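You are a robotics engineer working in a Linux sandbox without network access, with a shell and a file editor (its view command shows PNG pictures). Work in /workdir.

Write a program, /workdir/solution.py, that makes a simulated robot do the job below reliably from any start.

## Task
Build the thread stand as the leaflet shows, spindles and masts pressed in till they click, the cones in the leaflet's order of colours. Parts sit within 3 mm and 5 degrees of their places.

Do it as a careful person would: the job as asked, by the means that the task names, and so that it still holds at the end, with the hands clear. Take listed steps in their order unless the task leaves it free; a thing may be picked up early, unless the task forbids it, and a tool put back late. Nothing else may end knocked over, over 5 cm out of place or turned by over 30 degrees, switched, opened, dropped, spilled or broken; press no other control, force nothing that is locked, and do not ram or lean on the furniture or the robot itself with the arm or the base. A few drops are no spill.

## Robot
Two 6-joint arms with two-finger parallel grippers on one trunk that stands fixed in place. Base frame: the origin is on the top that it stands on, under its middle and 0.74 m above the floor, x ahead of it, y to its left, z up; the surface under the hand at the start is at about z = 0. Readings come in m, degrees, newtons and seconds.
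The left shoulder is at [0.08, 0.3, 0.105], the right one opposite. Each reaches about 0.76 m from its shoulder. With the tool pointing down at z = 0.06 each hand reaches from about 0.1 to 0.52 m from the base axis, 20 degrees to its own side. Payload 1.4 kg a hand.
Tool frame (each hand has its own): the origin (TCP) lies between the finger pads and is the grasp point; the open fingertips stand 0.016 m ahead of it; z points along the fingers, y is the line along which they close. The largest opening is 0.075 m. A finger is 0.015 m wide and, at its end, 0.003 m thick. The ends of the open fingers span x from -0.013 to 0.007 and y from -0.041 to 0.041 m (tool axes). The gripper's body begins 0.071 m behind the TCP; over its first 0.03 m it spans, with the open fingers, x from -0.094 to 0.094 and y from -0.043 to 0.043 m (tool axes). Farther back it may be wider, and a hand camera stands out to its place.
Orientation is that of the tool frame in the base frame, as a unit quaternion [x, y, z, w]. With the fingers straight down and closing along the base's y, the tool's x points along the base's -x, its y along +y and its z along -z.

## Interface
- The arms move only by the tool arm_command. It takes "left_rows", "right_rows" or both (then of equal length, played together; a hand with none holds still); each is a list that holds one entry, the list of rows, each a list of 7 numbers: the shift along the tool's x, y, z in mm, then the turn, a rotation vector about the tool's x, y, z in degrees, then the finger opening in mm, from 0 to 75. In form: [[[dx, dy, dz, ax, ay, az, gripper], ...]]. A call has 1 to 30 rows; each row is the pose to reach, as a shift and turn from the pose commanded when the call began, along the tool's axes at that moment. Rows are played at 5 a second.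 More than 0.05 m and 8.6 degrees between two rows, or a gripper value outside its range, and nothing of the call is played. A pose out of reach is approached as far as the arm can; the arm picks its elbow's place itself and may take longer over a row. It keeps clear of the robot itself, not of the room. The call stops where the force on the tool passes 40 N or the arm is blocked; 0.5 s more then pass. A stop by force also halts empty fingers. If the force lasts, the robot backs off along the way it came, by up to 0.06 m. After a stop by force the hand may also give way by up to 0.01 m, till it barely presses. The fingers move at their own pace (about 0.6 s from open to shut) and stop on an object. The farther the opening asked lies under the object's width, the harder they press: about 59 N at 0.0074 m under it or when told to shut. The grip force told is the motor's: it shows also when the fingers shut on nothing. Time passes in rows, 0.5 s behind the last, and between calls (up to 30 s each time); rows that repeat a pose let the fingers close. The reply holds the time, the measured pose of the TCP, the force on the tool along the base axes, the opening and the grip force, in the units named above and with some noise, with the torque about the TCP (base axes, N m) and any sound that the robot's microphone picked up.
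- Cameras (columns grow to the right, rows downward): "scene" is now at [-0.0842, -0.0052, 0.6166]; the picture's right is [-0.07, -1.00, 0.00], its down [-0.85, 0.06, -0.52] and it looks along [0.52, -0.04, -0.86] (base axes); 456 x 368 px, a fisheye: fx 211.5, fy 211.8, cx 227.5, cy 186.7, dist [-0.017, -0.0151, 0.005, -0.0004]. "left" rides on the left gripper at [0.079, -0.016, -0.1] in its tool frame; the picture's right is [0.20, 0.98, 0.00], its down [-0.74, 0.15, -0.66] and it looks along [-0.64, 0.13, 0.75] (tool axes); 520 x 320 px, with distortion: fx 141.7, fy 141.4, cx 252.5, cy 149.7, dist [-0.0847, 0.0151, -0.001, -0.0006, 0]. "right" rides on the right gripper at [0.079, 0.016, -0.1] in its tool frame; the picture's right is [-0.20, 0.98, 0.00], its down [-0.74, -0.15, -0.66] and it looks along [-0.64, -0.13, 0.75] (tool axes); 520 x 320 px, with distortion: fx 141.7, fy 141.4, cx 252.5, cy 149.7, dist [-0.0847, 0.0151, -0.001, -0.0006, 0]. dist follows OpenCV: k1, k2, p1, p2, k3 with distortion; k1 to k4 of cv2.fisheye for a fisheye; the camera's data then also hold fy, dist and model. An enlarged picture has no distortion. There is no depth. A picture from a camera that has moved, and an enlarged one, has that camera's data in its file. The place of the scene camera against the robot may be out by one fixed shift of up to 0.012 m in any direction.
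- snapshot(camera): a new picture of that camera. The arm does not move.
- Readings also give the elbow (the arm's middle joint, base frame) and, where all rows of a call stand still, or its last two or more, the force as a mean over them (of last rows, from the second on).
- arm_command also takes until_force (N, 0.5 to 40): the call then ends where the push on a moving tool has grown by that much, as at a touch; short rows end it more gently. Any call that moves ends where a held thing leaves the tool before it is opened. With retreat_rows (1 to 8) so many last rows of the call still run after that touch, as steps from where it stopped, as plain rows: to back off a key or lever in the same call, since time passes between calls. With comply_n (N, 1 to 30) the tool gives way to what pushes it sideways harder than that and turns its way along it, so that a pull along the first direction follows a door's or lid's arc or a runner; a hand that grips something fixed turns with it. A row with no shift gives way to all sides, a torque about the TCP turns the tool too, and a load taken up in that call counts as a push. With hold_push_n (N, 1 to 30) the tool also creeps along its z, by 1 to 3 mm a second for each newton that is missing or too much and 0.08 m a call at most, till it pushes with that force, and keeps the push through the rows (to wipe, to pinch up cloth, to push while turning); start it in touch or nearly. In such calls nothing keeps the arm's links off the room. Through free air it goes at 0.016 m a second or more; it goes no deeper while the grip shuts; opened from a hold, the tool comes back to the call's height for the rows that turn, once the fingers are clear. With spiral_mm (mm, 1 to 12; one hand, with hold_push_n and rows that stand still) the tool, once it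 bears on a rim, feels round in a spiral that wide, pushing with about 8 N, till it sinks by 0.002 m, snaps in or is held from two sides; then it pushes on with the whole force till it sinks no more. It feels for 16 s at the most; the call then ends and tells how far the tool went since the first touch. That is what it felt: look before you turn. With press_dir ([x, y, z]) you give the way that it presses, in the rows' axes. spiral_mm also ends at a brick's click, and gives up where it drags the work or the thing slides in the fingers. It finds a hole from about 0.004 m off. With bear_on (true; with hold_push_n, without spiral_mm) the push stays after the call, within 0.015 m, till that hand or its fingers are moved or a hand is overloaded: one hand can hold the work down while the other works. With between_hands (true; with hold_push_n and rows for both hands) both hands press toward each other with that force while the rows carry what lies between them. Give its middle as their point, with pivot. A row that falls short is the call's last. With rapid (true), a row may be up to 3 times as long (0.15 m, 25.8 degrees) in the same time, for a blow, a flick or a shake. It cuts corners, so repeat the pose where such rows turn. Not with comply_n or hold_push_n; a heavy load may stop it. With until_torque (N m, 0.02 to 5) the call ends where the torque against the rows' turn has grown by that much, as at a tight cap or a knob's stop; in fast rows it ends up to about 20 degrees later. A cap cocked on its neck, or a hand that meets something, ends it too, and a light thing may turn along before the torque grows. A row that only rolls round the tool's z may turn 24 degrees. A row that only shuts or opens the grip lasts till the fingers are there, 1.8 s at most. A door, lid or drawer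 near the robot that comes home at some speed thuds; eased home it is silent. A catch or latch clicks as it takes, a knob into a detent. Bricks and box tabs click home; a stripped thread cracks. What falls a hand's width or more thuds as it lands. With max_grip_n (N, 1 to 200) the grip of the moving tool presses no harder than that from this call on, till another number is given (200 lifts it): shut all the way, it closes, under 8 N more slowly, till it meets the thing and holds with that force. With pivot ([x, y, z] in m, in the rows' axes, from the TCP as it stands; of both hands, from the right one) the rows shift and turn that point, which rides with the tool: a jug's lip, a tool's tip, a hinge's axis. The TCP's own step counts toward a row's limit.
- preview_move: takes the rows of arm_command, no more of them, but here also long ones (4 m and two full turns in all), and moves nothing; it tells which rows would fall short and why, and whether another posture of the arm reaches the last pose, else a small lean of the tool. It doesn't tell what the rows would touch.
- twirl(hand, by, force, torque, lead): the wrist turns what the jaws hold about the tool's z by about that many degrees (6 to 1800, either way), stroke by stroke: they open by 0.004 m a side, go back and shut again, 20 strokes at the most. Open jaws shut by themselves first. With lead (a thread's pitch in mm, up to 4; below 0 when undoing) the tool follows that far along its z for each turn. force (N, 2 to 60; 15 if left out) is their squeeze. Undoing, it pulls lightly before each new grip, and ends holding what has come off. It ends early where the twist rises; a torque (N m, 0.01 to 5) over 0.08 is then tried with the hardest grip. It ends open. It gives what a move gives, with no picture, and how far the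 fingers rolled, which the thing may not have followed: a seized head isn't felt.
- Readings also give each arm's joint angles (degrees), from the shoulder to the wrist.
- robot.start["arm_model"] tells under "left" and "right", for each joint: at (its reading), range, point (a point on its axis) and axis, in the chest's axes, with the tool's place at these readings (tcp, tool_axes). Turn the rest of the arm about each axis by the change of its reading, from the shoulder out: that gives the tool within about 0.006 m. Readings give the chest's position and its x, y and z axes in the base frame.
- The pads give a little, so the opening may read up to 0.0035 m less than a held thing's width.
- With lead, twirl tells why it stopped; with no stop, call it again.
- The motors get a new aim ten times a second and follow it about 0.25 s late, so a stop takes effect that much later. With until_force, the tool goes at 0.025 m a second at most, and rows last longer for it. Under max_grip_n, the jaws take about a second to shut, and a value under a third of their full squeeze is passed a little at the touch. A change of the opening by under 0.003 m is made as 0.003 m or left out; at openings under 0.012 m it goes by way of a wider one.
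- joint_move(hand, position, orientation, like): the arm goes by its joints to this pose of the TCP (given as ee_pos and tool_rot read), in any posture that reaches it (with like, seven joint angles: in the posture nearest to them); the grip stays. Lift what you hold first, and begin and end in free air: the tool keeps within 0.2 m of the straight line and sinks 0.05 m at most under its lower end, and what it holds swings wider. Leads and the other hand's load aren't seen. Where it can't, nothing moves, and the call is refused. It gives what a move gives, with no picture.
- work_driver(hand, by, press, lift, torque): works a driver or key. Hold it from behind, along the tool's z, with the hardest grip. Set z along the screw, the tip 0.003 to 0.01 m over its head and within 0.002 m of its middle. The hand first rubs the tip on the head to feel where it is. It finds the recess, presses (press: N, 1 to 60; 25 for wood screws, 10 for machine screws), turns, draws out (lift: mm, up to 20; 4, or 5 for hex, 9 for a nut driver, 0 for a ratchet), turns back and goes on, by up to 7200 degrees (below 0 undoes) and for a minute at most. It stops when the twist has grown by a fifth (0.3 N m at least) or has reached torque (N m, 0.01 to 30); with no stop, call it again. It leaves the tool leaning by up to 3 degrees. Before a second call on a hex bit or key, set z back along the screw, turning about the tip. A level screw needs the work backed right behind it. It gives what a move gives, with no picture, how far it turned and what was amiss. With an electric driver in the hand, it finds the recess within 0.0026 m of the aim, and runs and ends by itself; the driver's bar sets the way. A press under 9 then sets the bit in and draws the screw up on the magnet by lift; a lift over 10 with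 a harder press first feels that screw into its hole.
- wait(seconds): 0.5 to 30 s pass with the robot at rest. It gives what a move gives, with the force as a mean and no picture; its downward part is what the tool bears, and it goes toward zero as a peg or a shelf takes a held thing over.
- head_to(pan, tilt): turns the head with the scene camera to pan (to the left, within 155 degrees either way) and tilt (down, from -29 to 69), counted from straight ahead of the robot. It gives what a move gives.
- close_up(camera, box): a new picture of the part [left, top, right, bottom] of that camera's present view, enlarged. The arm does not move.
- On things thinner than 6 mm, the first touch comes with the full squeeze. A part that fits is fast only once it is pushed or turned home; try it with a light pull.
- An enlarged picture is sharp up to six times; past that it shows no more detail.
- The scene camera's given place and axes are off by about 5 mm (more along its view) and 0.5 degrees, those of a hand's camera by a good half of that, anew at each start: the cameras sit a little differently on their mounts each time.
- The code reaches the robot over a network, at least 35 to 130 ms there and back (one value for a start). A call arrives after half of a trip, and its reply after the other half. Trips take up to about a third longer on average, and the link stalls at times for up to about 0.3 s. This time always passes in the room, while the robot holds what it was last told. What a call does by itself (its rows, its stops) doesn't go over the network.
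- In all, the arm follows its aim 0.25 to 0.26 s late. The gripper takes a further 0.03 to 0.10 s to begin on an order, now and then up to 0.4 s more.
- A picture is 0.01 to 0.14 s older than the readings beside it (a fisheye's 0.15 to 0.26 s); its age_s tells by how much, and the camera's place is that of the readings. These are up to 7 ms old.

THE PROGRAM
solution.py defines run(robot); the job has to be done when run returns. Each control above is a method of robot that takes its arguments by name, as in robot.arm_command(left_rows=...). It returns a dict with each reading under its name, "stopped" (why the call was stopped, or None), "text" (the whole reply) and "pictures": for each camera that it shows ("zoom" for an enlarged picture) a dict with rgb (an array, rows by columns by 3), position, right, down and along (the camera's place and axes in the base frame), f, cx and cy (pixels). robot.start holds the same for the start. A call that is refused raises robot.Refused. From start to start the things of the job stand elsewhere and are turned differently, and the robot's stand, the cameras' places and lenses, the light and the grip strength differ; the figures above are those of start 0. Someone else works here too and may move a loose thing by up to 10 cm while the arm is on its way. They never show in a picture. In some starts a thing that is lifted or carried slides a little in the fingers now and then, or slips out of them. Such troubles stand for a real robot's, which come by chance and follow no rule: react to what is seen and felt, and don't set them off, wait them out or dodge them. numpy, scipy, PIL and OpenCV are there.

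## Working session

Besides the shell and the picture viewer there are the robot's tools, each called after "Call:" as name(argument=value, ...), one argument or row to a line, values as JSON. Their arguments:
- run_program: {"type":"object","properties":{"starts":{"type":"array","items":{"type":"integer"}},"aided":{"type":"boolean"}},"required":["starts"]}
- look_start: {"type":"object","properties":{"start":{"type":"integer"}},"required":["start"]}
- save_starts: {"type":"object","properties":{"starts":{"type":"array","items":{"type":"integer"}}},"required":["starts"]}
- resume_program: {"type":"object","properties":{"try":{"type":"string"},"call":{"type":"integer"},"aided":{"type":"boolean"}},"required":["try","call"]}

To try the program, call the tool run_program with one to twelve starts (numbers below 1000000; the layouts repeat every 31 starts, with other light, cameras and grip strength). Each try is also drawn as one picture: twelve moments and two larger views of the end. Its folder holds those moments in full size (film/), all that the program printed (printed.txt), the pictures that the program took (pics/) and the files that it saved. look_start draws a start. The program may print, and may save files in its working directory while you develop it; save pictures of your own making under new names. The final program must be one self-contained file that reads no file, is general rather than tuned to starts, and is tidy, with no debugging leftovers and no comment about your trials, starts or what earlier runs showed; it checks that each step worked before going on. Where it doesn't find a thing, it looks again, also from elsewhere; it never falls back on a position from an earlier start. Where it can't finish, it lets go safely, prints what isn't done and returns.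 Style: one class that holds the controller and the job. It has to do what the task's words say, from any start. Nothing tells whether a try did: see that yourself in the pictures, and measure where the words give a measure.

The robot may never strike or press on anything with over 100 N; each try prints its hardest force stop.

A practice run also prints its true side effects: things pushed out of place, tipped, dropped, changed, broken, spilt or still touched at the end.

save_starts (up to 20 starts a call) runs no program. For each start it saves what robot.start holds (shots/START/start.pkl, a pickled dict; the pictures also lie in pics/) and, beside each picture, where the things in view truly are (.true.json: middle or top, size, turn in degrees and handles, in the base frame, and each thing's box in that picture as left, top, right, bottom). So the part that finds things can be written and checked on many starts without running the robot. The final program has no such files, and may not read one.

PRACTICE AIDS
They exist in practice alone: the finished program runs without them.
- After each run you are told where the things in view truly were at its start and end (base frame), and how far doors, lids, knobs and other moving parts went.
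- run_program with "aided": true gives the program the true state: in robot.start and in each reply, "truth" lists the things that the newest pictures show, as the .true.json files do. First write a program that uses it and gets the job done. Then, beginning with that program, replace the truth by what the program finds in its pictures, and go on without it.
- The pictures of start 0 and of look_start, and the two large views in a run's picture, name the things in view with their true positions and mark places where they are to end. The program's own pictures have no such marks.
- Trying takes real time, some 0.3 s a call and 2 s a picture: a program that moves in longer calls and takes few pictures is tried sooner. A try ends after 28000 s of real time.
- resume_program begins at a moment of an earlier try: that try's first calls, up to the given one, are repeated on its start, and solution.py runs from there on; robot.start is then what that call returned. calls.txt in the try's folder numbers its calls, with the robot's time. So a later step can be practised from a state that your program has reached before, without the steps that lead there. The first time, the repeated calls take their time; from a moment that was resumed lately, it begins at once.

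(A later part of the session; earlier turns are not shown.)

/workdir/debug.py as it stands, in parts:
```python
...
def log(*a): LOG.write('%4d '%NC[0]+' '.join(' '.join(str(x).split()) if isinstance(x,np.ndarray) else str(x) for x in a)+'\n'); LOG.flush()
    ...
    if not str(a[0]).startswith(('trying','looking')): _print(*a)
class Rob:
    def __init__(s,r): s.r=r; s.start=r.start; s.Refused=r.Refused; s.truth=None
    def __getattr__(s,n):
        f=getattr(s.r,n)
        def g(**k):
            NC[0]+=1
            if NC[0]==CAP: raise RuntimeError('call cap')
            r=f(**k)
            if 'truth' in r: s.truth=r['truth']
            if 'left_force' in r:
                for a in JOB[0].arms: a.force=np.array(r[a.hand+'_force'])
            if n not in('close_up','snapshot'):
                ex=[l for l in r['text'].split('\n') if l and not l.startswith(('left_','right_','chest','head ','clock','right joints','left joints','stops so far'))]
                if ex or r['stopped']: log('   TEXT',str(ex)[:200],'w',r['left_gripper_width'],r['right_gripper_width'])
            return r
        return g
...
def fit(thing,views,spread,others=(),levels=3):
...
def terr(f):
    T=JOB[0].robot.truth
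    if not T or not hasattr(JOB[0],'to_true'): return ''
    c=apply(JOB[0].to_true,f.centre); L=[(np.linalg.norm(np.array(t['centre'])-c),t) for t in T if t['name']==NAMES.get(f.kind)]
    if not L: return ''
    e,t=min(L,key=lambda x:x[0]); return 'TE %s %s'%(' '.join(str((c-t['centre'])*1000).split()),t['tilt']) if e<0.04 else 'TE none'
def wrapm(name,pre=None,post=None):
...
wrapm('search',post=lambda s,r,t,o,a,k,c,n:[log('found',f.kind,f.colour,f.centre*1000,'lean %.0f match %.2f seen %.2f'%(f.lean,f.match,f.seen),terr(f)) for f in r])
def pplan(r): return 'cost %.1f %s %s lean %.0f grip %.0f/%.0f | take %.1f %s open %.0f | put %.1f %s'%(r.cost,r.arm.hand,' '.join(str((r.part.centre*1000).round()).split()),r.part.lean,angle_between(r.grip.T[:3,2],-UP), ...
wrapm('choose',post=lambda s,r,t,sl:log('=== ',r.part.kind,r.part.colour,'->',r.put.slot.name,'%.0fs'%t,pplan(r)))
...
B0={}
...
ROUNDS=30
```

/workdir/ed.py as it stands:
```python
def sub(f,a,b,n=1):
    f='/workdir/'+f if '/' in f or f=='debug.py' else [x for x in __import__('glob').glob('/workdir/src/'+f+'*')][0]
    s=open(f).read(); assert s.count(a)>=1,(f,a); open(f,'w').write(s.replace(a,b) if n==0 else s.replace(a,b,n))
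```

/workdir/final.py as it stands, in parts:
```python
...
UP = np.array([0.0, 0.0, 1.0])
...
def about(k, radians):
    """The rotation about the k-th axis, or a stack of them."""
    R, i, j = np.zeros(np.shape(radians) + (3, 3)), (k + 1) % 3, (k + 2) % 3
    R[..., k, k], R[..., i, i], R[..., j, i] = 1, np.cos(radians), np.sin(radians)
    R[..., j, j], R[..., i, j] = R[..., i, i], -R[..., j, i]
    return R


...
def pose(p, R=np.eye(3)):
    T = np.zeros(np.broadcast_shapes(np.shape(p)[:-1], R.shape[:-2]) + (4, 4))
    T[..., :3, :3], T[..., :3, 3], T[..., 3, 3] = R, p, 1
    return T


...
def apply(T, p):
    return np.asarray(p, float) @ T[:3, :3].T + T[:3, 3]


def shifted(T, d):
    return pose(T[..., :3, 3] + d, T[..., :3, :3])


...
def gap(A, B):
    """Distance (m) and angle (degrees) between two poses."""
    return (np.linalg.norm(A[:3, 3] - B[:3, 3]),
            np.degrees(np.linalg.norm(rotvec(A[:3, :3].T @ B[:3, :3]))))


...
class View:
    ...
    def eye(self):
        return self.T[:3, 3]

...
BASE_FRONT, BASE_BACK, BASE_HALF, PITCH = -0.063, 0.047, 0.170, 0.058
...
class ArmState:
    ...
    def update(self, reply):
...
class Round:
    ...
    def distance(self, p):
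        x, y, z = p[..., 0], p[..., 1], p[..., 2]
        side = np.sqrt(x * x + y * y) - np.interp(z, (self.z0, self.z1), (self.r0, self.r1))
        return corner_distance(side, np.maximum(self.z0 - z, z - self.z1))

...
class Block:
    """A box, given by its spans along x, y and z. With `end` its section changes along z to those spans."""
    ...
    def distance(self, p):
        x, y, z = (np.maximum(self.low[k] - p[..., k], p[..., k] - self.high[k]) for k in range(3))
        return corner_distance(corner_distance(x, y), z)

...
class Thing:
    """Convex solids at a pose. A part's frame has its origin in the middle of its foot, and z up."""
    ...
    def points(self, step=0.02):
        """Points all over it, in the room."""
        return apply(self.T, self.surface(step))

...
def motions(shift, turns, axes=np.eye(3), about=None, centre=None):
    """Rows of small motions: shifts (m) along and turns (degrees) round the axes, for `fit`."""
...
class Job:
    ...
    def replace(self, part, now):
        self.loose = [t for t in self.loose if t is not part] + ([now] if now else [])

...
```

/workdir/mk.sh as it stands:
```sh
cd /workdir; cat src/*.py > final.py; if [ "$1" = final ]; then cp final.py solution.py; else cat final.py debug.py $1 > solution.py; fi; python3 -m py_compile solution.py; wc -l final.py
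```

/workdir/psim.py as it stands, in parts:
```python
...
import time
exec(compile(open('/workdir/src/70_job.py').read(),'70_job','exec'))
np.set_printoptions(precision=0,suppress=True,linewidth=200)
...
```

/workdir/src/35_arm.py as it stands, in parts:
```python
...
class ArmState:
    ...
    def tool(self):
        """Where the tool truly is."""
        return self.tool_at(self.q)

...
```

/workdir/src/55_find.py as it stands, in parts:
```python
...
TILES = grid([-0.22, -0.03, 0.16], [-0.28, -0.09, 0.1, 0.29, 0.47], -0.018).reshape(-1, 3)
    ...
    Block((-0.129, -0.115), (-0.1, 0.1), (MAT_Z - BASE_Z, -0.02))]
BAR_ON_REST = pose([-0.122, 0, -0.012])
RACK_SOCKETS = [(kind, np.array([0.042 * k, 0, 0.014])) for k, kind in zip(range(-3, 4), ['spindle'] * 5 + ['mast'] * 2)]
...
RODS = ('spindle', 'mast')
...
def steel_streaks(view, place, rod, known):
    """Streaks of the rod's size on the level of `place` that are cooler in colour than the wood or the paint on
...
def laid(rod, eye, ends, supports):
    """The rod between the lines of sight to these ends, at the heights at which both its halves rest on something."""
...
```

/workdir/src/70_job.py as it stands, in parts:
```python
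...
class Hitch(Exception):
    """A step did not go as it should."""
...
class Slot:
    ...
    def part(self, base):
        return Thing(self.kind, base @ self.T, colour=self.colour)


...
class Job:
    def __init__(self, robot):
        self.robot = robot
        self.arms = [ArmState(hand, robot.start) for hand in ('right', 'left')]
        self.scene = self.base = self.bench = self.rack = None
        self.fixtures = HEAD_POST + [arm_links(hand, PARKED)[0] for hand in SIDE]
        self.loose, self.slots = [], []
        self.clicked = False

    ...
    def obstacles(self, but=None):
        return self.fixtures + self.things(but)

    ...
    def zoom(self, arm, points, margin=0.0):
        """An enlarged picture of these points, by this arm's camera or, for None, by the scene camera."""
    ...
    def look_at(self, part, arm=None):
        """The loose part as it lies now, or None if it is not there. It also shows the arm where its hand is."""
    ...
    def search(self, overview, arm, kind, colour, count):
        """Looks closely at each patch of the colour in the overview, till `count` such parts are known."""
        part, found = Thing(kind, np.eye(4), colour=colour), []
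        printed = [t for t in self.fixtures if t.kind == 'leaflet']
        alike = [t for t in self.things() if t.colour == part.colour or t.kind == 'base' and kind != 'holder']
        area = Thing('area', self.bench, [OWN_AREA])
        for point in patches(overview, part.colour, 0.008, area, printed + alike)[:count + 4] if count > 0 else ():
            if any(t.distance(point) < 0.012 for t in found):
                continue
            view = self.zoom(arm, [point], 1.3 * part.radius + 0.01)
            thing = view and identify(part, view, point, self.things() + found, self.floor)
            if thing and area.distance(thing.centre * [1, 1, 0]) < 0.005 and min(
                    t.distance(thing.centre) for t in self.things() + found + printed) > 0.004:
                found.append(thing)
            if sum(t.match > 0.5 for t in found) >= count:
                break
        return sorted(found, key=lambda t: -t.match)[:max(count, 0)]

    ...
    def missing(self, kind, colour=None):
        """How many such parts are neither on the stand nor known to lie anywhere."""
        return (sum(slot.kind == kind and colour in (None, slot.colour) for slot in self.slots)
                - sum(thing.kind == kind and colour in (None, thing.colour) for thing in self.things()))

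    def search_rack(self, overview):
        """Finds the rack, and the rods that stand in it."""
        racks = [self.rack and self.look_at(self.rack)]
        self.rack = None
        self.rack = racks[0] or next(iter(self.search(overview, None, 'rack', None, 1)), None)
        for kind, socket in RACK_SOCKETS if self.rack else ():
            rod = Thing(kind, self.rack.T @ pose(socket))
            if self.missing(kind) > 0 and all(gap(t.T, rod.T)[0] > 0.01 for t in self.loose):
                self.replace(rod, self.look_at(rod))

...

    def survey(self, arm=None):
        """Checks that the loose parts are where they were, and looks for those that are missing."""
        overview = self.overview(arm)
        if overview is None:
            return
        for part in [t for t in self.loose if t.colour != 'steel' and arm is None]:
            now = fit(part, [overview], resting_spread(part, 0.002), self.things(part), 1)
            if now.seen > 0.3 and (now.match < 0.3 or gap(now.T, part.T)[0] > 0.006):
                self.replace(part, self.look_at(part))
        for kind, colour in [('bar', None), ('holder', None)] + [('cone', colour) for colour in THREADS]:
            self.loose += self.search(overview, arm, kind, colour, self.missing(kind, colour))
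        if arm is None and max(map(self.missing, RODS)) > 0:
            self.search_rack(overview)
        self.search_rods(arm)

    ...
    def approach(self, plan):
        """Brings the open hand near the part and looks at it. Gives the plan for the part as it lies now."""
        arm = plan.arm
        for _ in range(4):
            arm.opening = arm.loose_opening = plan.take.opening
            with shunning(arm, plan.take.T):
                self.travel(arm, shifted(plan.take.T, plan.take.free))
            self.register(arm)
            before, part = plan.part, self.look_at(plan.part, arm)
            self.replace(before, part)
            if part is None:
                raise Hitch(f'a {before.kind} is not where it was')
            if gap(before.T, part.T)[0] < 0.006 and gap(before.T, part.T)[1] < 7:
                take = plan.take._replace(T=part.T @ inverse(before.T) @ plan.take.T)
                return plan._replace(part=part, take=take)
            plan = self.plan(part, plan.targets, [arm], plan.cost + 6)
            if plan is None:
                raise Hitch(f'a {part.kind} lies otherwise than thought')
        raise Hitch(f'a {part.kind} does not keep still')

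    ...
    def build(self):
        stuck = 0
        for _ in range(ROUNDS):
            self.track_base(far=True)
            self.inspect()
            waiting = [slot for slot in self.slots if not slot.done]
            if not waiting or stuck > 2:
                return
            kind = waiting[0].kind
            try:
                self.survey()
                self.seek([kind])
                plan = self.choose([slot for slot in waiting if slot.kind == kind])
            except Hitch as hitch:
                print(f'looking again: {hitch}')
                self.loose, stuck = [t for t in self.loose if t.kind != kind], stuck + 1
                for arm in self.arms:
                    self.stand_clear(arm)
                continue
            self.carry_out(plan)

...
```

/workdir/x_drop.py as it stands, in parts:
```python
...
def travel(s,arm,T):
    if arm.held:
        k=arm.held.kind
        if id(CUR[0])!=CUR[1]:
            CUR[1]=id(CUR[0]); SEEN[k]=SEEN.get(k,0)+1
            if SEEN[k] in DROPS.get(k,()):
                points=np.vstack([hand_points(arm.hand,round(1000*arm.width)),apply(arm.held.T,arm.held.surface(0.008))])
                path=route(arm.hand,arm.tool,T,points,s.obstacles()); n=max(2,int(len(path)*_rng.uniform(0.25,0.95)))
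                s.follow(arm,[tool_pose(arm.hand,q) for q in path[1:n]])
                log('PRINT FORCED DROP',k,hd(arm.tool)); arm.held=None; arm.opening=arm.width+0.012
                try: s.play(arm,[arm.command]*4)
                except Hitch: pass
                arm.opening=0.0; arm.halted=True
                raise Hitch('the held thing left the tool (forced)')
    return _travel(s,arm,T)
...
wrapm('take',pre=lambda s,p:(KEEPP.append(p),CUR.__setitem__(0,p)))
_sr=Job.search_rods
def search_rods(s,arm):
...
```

View /workdir/view/m.png

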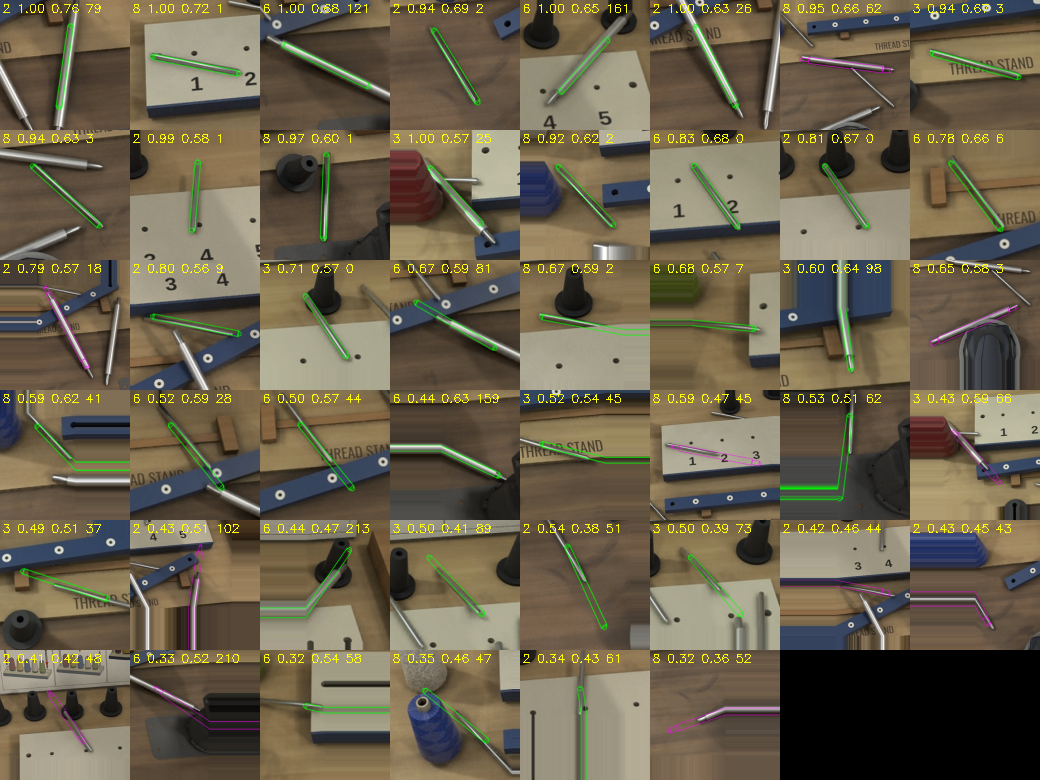

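```bash
cd /workdir && time python3 t35.py h
```

```text
96
real	1m4.766s
user	1m11.398s
sys	0m0.531s
```

View /workdir/view/m.png

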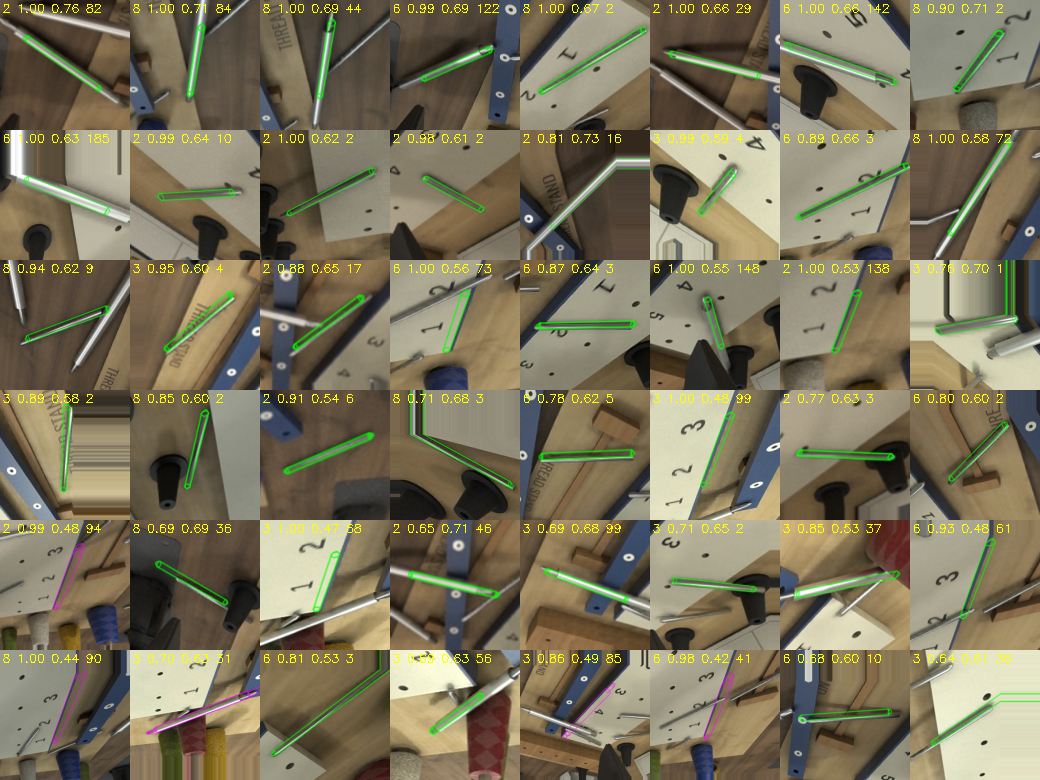

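```bash
cd /workdir && grep -c "not where it was\|lies otherwise" runs/01[1-6]*/log.txt | grep -v ":0"; grep -h "not where it was\|lies otherwise" runs/01[1-6]*/log.txt | cut -c6-80 | sort | uniq -c; ls runs/015_start4; cat runs/015_start4/printed.txt | head; grep -il "moved" runs/01*/*.txt | head
```

```text
runs/012_start10/log.txt:1
runs/012_start12/log.txt:1
runs/014_start12/log.txt:15
runs/014_start19/log.txt:1
runs/015_start0/log.txt:2
runs/015_start12/log.txt:1
      2 PRINT trying again: a bar lies otherwise than thought
     15 PRINT trying again: a cone is not where it was
      4 PRINT trying again: a holder is not where it was
calls.txt
dbg
dyn.pkl
film
film.png
log.txt
pics
printed.txt
solution.py
the stand is built
```

```bash
cd /workdir && for r in 012_start10 012_start12 014_start19 015_start12; do echo $r; grep -B7 -A14 "not where it was" runs/$r/log.txt | grep -E "===|fit|PRINT|found" | cut -c1-170; done; echo; grep -B7 -A12 "not where it was" runs/014_start12/log.txt | grep -E "===|fit|PRINT|found" | cut -c1-170 | head -12
```

```text
012_start10
 500 ===  holder black -> holder 5 24s cost 5.9 right [ 569. -372. 31.] lean 7 grip 30/42 | take 2.2 p[ 567. -371. 48.] hd 39 tilt 32 open 45 | put 2.2 p[ 367. -212. 72.]
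 505    fit holder d [-2.6 -4.2 0.1] [ 3.9 -2.7 -0. ] m 0.04 s 0.78 nv 2 c [ 565.5 -378. 30.8] lean 8.7 TE none
 505    fit holder d [-2.1 -4.2 -0. ] [ 4.3 -2.9 0.6] m 0.04 s 0.78 nv 2 c [ 565.8 -378.1 30.7] lean 9.0 TE none
 505    fit holder d [-0. -0.1 0. ] [-0.1 0. 0.1] m 0.05 s 0.77 nv 2 c [ 565.8 -378.2 30.8] lean 8.9 TE none
 505 PRINT trying again: a holder is not where it was
 519 found holder black [ 607.5 -414.3 31.1] lean 0 match 0.57 seen 1.00 TE [2.3 0.9 0.1] 0
 520 ===  holder black -> holder 5 6s cost 4.2 right [ 608. -414. 31.] lean 0 grip 35/42 | take 0.1 p[ 608. -414. 48.] hd 0 tilt 35 open 45 | put 2.1 p[ 367. -212. 72.] h
012_start12
 294 ===  holder black -> holder 2 20s cost 4.0 right [469. -70. 30.] lean 2 grip 20/34 | take 0.3 p[470. -70. 39.] hd 67 tilt 19 open 47 | put 3.5 p[354. -84. 64.] hd 79
 299    fit holder d [-0.2 1.6 -0. ] [-0.5 0.3 0. ] m 0.01 s 1.00 nv 2 c [469.1 -68.5 30.4] lean 2.7 TE none
 299    fit holder d [-0.3 2.1 -0.2] [-1.6 0.5 0. ] m 0.01 s 1.00 nv 2 c [469.1 -67.5 30.2] lean 3.2 TE none
 299    fit holder d [0.1 0.7 0.1] [-0.2 0.2 -0. ] m 0.02 s 1.00 nv 2 c [469.2 -66.7 30.3] lean 3.4 TE none
 299 PRINT trying again: a holder is not where it was
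 305 found holder black [440.7 -14.7 30.9] lean 0 match 0.63 seen 0.78 TE [-0.8 -0.1 -0.1] 0
 305 ===  holder black -> holder 2 25s cost 4.1 right [ 454. -146. 30.] lean 0 grip 15/34 | take 0.3 p[ 454. -146. 39.] hd 60 tilt 15 open 47 | put 3.7 p[354. -84. 64.] h
 310    fit holder d [-2.1 0.7 2.1] [ 0.3 -0.1 -0. ] m 0.61 s 0.99 nv 2 c [ 451.8 -145.7 32.4] lean 0.4 TE [-2.3 0. 1.4] 0
014_start19
 371 ===  holder black -> holder 3 2s cost 4.3 right [473. -2. 31.] lean 2 grip 30/42 | take 0.2 p[474. -2. 48.] hd 64 tilt 29 open 45 | put 2.6 p[ 355. -145. 72.] hd 58 
 376    fit holder d [ 5.8 -7.4 0.1] [-2. -0.3 0. ] m 0.05 s 0.95 nv 2 c [479.1 -8.1 30.6] lean 2.9 TE [27.6 24.9 -0.4] 0
 376    fit holder d [ 4.7 -9.3 2.2] [-0.8 -1.6 0.4] m 0.05 s 0.93 nv 2 c [477.5 -10.6 32.8] lean 1.2 TE [25.9 22.4 1.8] 0
 376    fit holder d [-0. -0.2 0.5] [-1.3 -0.4 0. ] m 0.05 s 0.93 nv 2 c [477.3 -10.3 33.3] lean 2.1 TE [25.7 22.8 2.3] 0
 376 PRINT trying again: a holder is not where it was
 382 found holder black [453. -33.8 30.7] lean 0 match 0.67 seen 0.93 TE [ 1.2 -0.5 -0.3] 0
 382 ===  holder black -> holder 3 2s cost 4.3 right [475. -83. 31.] lean 0 grip 10/34 | take 0.5 p[475. -83. 40.] hd 29 tilt 10 open 47 | put 3.8 p[ 355. -145. 64.] hd 7
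 387    fit holder d [-0.4 0.2 0.7] [ 0.2 -0. -0. ] m 0.65 s 1.00 nv 2 c [474.2 -82.7 31.4] lean 0.2 TE [ 0. -0.6 0.4] 0
015_start12
 365 ===  holder black -> holder 4 2s cost 4.7 right [479. 30. 31.] lean 0 grip 30/41 | take 0.2 p[478. 29. 47.] hd 59 tilt 30 open 45 | put 3.1 p[ 351. -200. 71.] hd 9 t
 370    fit holder d [-6.5 -0.8 -0.6] [ 0.1 -1.2 0. ] m 0.02 s 1.00 dr [ 0. 0. -0.] nv 2 c [472. 29.2 30.3] lean 1.7 TE none
 370    fit holder d [-3.6 -0.2 -3.9] [ 0.6 -0.8 -0.2] m 0.02 s 1.00 dr [ 0. 0. -0.] nv 2 c [475.1 29.6 27. ] lean 1.4 TE none
 370    fit holder d [-0.1 0. 0. ] [ 0. 0.1 -0. ] m 0.02 s 1.00 dr [ 0. -0. 0.] nv 2 c [475. 29.6 27. ] lean 1.3 TE none
 370 PRINT trying again: a holder is not where it was
 376 found holder black [453.5 79.8 31.1] lean 1 match 0.69 seen 1.00 TE [-1. -0.4 0.1] 0
 376 ===  holder black -> holder 4 3s cost 4.8 right [453. 80. 31.] lean 1 grip 30/50 | take 0.2 p[448. 75. 56.] hd 40 tilt 30 open 45 | put 2.5 p[ 346. -201. 80.] hd 9 t
 381    fit holder d [ 0.2 0.1 -0.1] [0.1 0.6 0. ] m 0.58 s 0.91 dr [ 0.4 1.6 -0.1] nv 2 c [454. 79.8 31.1] lean 0.2 TE [-0.5 -0.4 0.1] 0

 534 ===  cone yellow -> cone 2 0s cost 2.0 left [339. 206. 54.] lean 0 grip 30/66 | take 0.0 p[339. 206. 73.] hd -21 tilt 30 open 60 | put 1.0 p[354. -84. 100.] hd -61 t
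 539    fit cone d [-0. -0. -0.2] [ 0.3 -0.2 0. ] m 0.24 s 0.87 nv 2 c [339. 205.9 53.9] lean 0.1 TE [-1.8 -0.5 -0.1] 0
 539    fit cone d [ 0.2 0.2 -0.6] [ 0.5 -0.3 5. ] m 0.25 s 0.87 nv 2 c [339.2 206. 53.6] lean 0.2 TE [-1.6 -0.5 -0.4] 0
 539    fit cone d [-0.1 0. 0.2] [ 0. -0. -0.6] m 0.24 s 0.87 nv 2 c [339.1 206. 53.7] lean 0.2 TE [-1.7 -0.5 -0.3] 0
 539 PRINT trying again: a cone is not where it was
 545 found cone yellow [338.8 206. 54.6] lean 0 match 0.66 seen 1.00 TE [-2.1 -0.5 0.6] 0
 545 ===  cone blue -> cone 3 0s cost 0.6 right [243. 94. 53.] lean 1 grip 20/66 | take 0.0 p[243. 94. 72.] hd 68 tilt 20 open 60 | put 0.3 p[ 354. -142. 100.] hd 49 tilt
 550    fit cone d [-1.5 0.5 1.6] [ 0.8 0.3 -0. ] m 0.50 s 0.83 nv 2 c [242.1 94.3 54.9] lean 1.1 TE [-2.5 -0.2 0.9] 0
 636 ===  cone yellow -> cone 2 0s cost 2.0 left [339. 206. 55.] lean 0 grip 35/66 | take 0.0 p[339. 206. 73.] hd -21 tilt 35 open 60 | put 0.4 p[354. -84. 100.] hd -81 t
 641    fit cone d [-1. -0.5 1.6] [ 0.5 -0.5 0. ] m 0.26 s 0.86 nv 2 c [337.4 205.1 56.2] lean 0.4 TE [-3.4 -1.4 2.2] 0
 641    fit cone d [-1.5 -0.6 2.7] [ 0.8 -0.9 0.3] m 0.27 s 0.86 nv 2 c [336.5 204.7 57.4] lean 0.9 TE [-4.3 -1.8 3.4] 0
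 641    fit cone d [-0.5 -0.3 0.9] [ 0.1 -0.2 -0.1] m 0.27 s 0.87 nv 2 c [335.9 204.4 58.3] lean 1.1 TE [-4.9 -2.1 4.3] 0
```

```bash
cd /workdir && python3 - <<'E'
from ed import sub
s=open('src/70_job.py').read()
a=s.index('    def search_rack'); b=s.index('    def survey')
s=s[:a]+'''    def search_holes(self, overview):
        """Finds the rack, and the missing rods that stand in it or loosely in the base."""
        before, racks = self.rack, [self.rack and self.look_at(self.rack)]
        self.rack = None
        self.rack = racks[0] or next(iter(self.search(overview, None, 'rack', None, 1)), before)
        if before and gap(before.T, self.rack.T)[0] > 0.005:
            self.loose = [t for t in self.loose if t.kind not in RODS]
        rods = [Thing(kind, self.rack.T @ pose(socket)) for kind, socket in RACK_SOCKETS if self.rack]
        rods += [slot.part(shifted(self.base, 0.006 * UP)) for slot in self.slots if before and slot.pressed and not slot.done]
        for rod in rods:
            if self.missing(rod.kind) > 0 and all(gap(t.T, rod.T)[0] > 0.01 for t in self.loose):
                self.loose += filter(self.credible, [self.look_at(rod)])

    def search_rods(self, arm):
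        """Looks over the workplace, piece by piece, for missing rods that lie about."""
        rods, found = [Thing(kind, np.eye(4)) for kind in RODS if self.missing(kind) > 0], []
        known = [t for t in self.obstacles() if t.kind not in ('ground', 'base', 'rack')] + [Thing('rim', self.base, BASE_RIM)]
        for place in apply(self.bench, TILES) if rods else ():
            view = (arm is None or np.linalg.norm(place - arm.tool[:3, 3]) < 0.38) and self.zoom(arm, [place], 0.14)
            for rod in rods if view else ():
                for score, ends in steel_streaks(view, place, rod, known):
                    guess = laid(rod, view.eye, ends, self.obstacles())
                    now = fit(guess, [view], motions([0.002, 0.002, 0.008], [1.5, 1.5, 0], guess.T[:3, :3]), known, 2)
                    found.append((score * now.match, now))
        for score, rod in sorted(found, key=lambda pair: -pair[0]):
            if (score > 0.27 and self.missing(rod.kind) > 0 and self.credible(rod)
                    and all(t.distance(rod.points(0.01)).mean() > 0.02 for t in self.loose if t.kind in RODS)):
                self.loose.append(rod)

    def credible(self, part):
        """Whether this is a part, and not one that a closer look has shown to be none."""
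        return part and all(t.kind != part.kind or np.linalg.norm(t.centre - part.centre) > 0.006 for t in self.mirages)

'''+s[b:]
open('src/70_job.py','w').write(s)
sub('70','self.search_rack(overview)','self.search_holes(overview)')
sub('70','self.loose, self.slots = [], []','self.loose, self.slots, self.mirages = [], [], []')
sub('70','if thing and area.distance(','if self.credible(thing) and area.distance(')
sub('70','''            if part is None:
                raise Hitch(f'a {before.kind} is not''','''            if part is None:
                self.mirages.append(before)
                raise Hitch(f'a {before.kind} is not''')
sub('70','''                self.loose, stuck = [t for t in self.loose if t.kind != kind], stuck + 1
''','''                self.loose, self.mirages, stuck = [t for t in self.loose if t.kind != kind], [], stuck + 1
''')
sub('55','''BAR_ON_REST =''','''BASE_RIM = [Block(x, y, (-0.006, 0)) for x, y in [
    *(((x - 0.002, x + 0.002), (-BASE_HALF, BASE_HALF)) for x in (-0.066, BASE_BACK)),
    *(((-0.066, BASE_BACK), (y - 0.002, y + 0.002)) for y in (-BASE_HALF, BASE_HALF))]]
BAR_ON_REST =''')
E
cat src/35_arm.py | sed -n 1,175p
```

```text
# ---------------------------------------------------------------- what is known of an arm

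def joint_twists(points, axes, at):
    """Columns: motion of the point `at` and turn of the tool for one radian of each joint."""
    return np.vstack([np.cross(axes, at - points).T, axes.T])


def posture(hand, T, angles):
    """The six joint angles that agree best with the rounded readings of the tool's pose and of the joints."""
    q = (np.delete(angles, 2) - [0, 0, 0, 0, 90, 0]) * [-SIDE[hand], 1, 1, 1, SIDE[hand], -SIDE[hand]]
    tool, points, axes = arm_chain(hand, q)
    weights = np.repeat([700.0, 50.0], 3)
    J = np.radians(joint_twists(points, axes, tool[:3, 3])) * weights[:, None]
    return q + np.linalg.solve(J.T @ J + np.eye(6), J.T @ (difference(T, tool) * weights))


class ArmState:
    """Command, reading and calibration of one arm.

    The readings come from the motors. A Kalman filter learns from sightings of the base how the hand
    truly lies: joint offsets, sag under gravity, play, and a local rest that fades as the arm moves on.
    """
    DEGREE = np.pi / 180
    SPREAD = np.r_[np.array([0.7, 0.7, 1.2, 2.5, 1.5, 1.5]) * DEGREE,
                   np.array([0.05, 0.3, 0.2, 0.5, 0.8, 0.1]) * DEGREE,
                   np.full(6, 0.04 * DEGREE), np.full(6, 0.012),
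                   np.full(3, 0.003), np.full(3, 0.4 * DEGREE), np.full(3, 0.008), np.full(3, 0.6 * DEGREE),
                   np.full(3, 0.002), np.full(3, 0.25 * DEGREE),
                   np.full(3, 0.0007), np.full(3, 0.15 * DEGREE)]
    LOCAL = np.s_[-6:]
    PLAY = np.array([0.12, 0.05, 0.02, 0.02, 0.07, 0.05]) * DEGREE
    MIDDLE = np.array([0.0, 20.0, 80.0, 45.0, 0.0, 0.0])

    def __init__(self, hand, start):
        self.hand = hand
        self.sense = np.zeros(6)
        self.q = None
        self.x = np.zeros(len(self.SPREAD))
        self.x[12:18] = -self.PLAY
        self.P = np.diag(self.SPREAD ** 2)
        self.update(start)
        self.command = self.read.copy()
        self.lens = start['pictures'][hand]
        self.given_mount = inverse(self.read) @ camera_pose(self.lens)
        self.mount = self.given_mount.copy()
        self.opening = self.loose_opening = 0.075
        self.held, self.white, self.shunned, self.failures = None, None, [], 0
        self.in_step, self.halted = True, False

    def update(self, reply):
        hand = self.hand
        read = pose(reply[hand + '_ee_pos'], Rot.from_quat(reply[hand + '_tool_rot']).as_matrix())
        q = posture(hand, read, reply[hand + '_joint angles'])
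        self.read, self.width = tool_pose(hand, q), reply[hand + '_gripper_width']
        if self.q is not None:
            step = q - self.q
            self.sense = np.clip(self.sense + np.sign(step) * np.maximum(abs(step) - 0.06, 0) / 0.15, -1, 1)
            keep = np.exp(-np.linalg.norm(step) / 25.0)
            self.x[self.LOCAL] *= keep
            self.P[self.LOCAL] *= keep
            self.P[:, self.LOCAL] *= keep
            self.P[self.LOCAL, self.LOCAL] += np.diag(self.SPREAD[self.LOCAL] ** 2 * (1 - keep ** 2))
        self.q = q

    def camera_at(self, q):
        """True pose of the hand's camera at these joint readings, and its change with each state."""
        T, points, axes = arm_chain(self.hand, q)
        masses = np.array([[0, 0, 0], (points[1] + points[2]) / 2, (points[2] + points[3]) / 2,
                           (points[3] + points[4]) / 2, points[4], apply(T, [-0.04, 0, -0.09])])
        weights = np.array([0, 13.7, 9.8, 4.4, 3.9, 5.9])
        load = np.array([-cross(weights[j:] @ (masses[j:] - points[j]), UP) @ axes[j] for j in range(6)])
        causes = np.hstack([np.diag(v) for v in (np.ones(6), load - [0, 6, 5, 0.5, 0, 0], self.sense,
                                                 np.radians(q - self.MIDDLE))])
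        T, points, axes = arm_chain(self.hand, q + np.degrees(causes @ self.x[:24]))
        camera = T @ self.given_mount
        eye, R, still = camera[:3, 3], T[:3, :3], np.zeros((3, 3))
        links = np.diff(points[1:5], axis=0)
        links /= np.linalg.norm(links, axis=1, keepdims=True)
        rest = np.hstack([np.vstack([R, still]), np.vstack([still, R]), np.vstack([np.eye(3), still]),
                          joint_twists(points[[0, 0, 0]], np.eye(3), eye), np.vstack([links.T, still]),
                          joint_twists(points[1:4], links, eye), np.eye(6)])
        return nudged(camera, rest @ self.x[24:]), np.hstack([joint_twists(points, axes, eye) @ causes, rest])

    def tool_at(self, q):
        return self.camera_at(q)[0] @ inverse(self.mount)

    @property
    def tool(self):
        """Where the tool truly is."""
        return self.tool_at(self.q)

    def reading_for(self, T):
        """The pose that the readings show when the tool truly is at T."""
        guess = T
        for _ in range(3):
            q = joints_for(self.hand, guess)
            guess = T @ inverse(self.tool_at(q)) @ tool_pose(self.hand, q)
        return guess

    def joints_to(self, T):
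        """The joint readings at which the tool truly is at T, or the nearest within reach."""
        return np.clip(joints_for(self.hand, self.reading_for(T)), JOINT_LOW + 1, JOINT_HIGH - 1)

    def joints_of(self, picture):
        return joints_for(self.hand, camera_pose(picture) @ inverse(self.given_mount))

    def carried(self, point):
        """How a point that rides with the hand moves with each state."""
        camera, H = self.camera_at(self.q)
        return np.hstack([np.eye(3), np.cross(np.eye(3), point - camera[:3, 3]).T]) @ H

    def doubts(self, point, least=0.0):
        """Three shifts, of one deviation each, by which the hand's idea of a point may be out."""
        G = self.carried(point)
        return np.linalg.cholesky(G @ self.P @ G.T + least ** 2 * np.eye(3)).T

    def adjust(self, point, shift, least=0.0):
        """Takes in that the hand, at this point, truly lies shifted. Gives the part of the shift that is not believed."""
        G = self.carried(point)
        step = self.P @ G.T @ np.linalg.solve(G @ self.P @ G.T + least ** 2 * np.eye(3), shift)
        self.x = self.x + step
        return shift - G @ step

    def forget(self):
        self.P = self.P + np.diag(self.SPREAD ** 2)

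    def learn(self, q, seen, information):
        """Takes in a camera pose seen at the joint readings q, unless it is past belief."""
        noise = np.linalg.inv(information + np.diag([1e2] * 3 + [1e1] * 3)) + np.diag([1e-4] * 3 + [3e-4] * 3) ** 2
        before = self.x.copy()
        for _ in range(3):
            camera, H = self.camera_at(q)
            trust = np.linalg.inv(H @ self.P @ H.T + noise)
            gain, miss = self.P @ H.T @ trust, difference(seen, camera) + H @ (self.x - before)
            self.x = before + gain @ miss
        self.surprise = miss @ trust @ miss
        if self.surprise > 80:
            self.x = before
            return False
        self.P = self.P - gain @ H @ self.P
        self.P = (self.P + self.P.T) / 2
        return True


FINGERTIP = np.array([0.005, 0.0012, 0.015])


def fingertips(width):
    return FINGERTIP * [[1, -1, 1], [1, 1, 1]] + [[0, -width / 2, 0], [0, width / 2, 0]]


def mount_from_fingertips(view, width):
    """The camera's pose in the tool frame, from the two dark fingertips before a light ground."""
    grey = cv2.GaussianBlur(view.rgb.astype(np.float32).mean(-1), (0, 0), 1.0)
    tips, seen = fingertips(width), []
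    for tip in tips:
        pixel = view.pixel_size(tip)
        at, behind = view.project(np.array([tip, tip - [0, 0, 0.012]]))
        if not view.shows(np.array([tip]))[0]:
            return None
        rows, cols = np.indices(grey.shape)
        near = np.hypot(cols - at[0], rows - at[1]) < 0.014 / pixel
        finger, ground = np.percentile(grey[near], [2, 70])
        if finger > 0.65 * ground:
            return None
        labels, _ = ndimage.label(near & (grey < 0.65 * finger + 0.35 * ground))
        points = np.argwhere(labels == np.bincount(labels[labels > 0]).argmax())[:, ::-1]
        ahead = points @ unit(at - behind)
        seen.append(points[ahead > ahead.max() - 0.0006 / pixel].mean(0))
    fit = least_squares(lambda d: (view.project(tips - d) - seen).ravel(), np.zeros(3), x_scale=0.001)
    if np.linalg.norm(fit.x) > 0.012 or abs(fit.fun).max() * pixel > 0.001:
        return None
    return shifted(view.T, fit.x)
```

```bash
cd /workdir && python3 - <<'E'
s=open('x_drop.py').read()
s=s[:s.index('_sr=Job.search_rods')].replace('uniform(0.25,0.95)','uniform(0.05,0.95)')
s+='''DROPS={'spindle':(2,5),'holder':(3,),'cone':(2,),'mast':(2,),'bar':(1,)}; CAP=2400; ROUNDS=50
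'''
open('x_drop.py','w').write(s)
from ed import sub
sub('debug.py',"def pplan(r)","wrapm('search_rods',pre=lambda s,a:B0.update(l=list(s.loose)),post=lambda s,r,t,a:[log('found',f.kind,f.centre*1000,'lean %.0f match %.2f seen %.2f'%(f.lean,f.match,f.seen),terr(f),'%.0fs'%t) for f in s.loose if not any(f is o for o in B0['l'])])\ndef pplan(r)")
sub('debug.py',"class Rob:","ArmState.force=np.zeros(3)\nclass Rob:")
E
sh mk.sh x_drop.py && python3 -m pyflakes final.py 2>/dev/null | head
```

```text
2099 final.py
```

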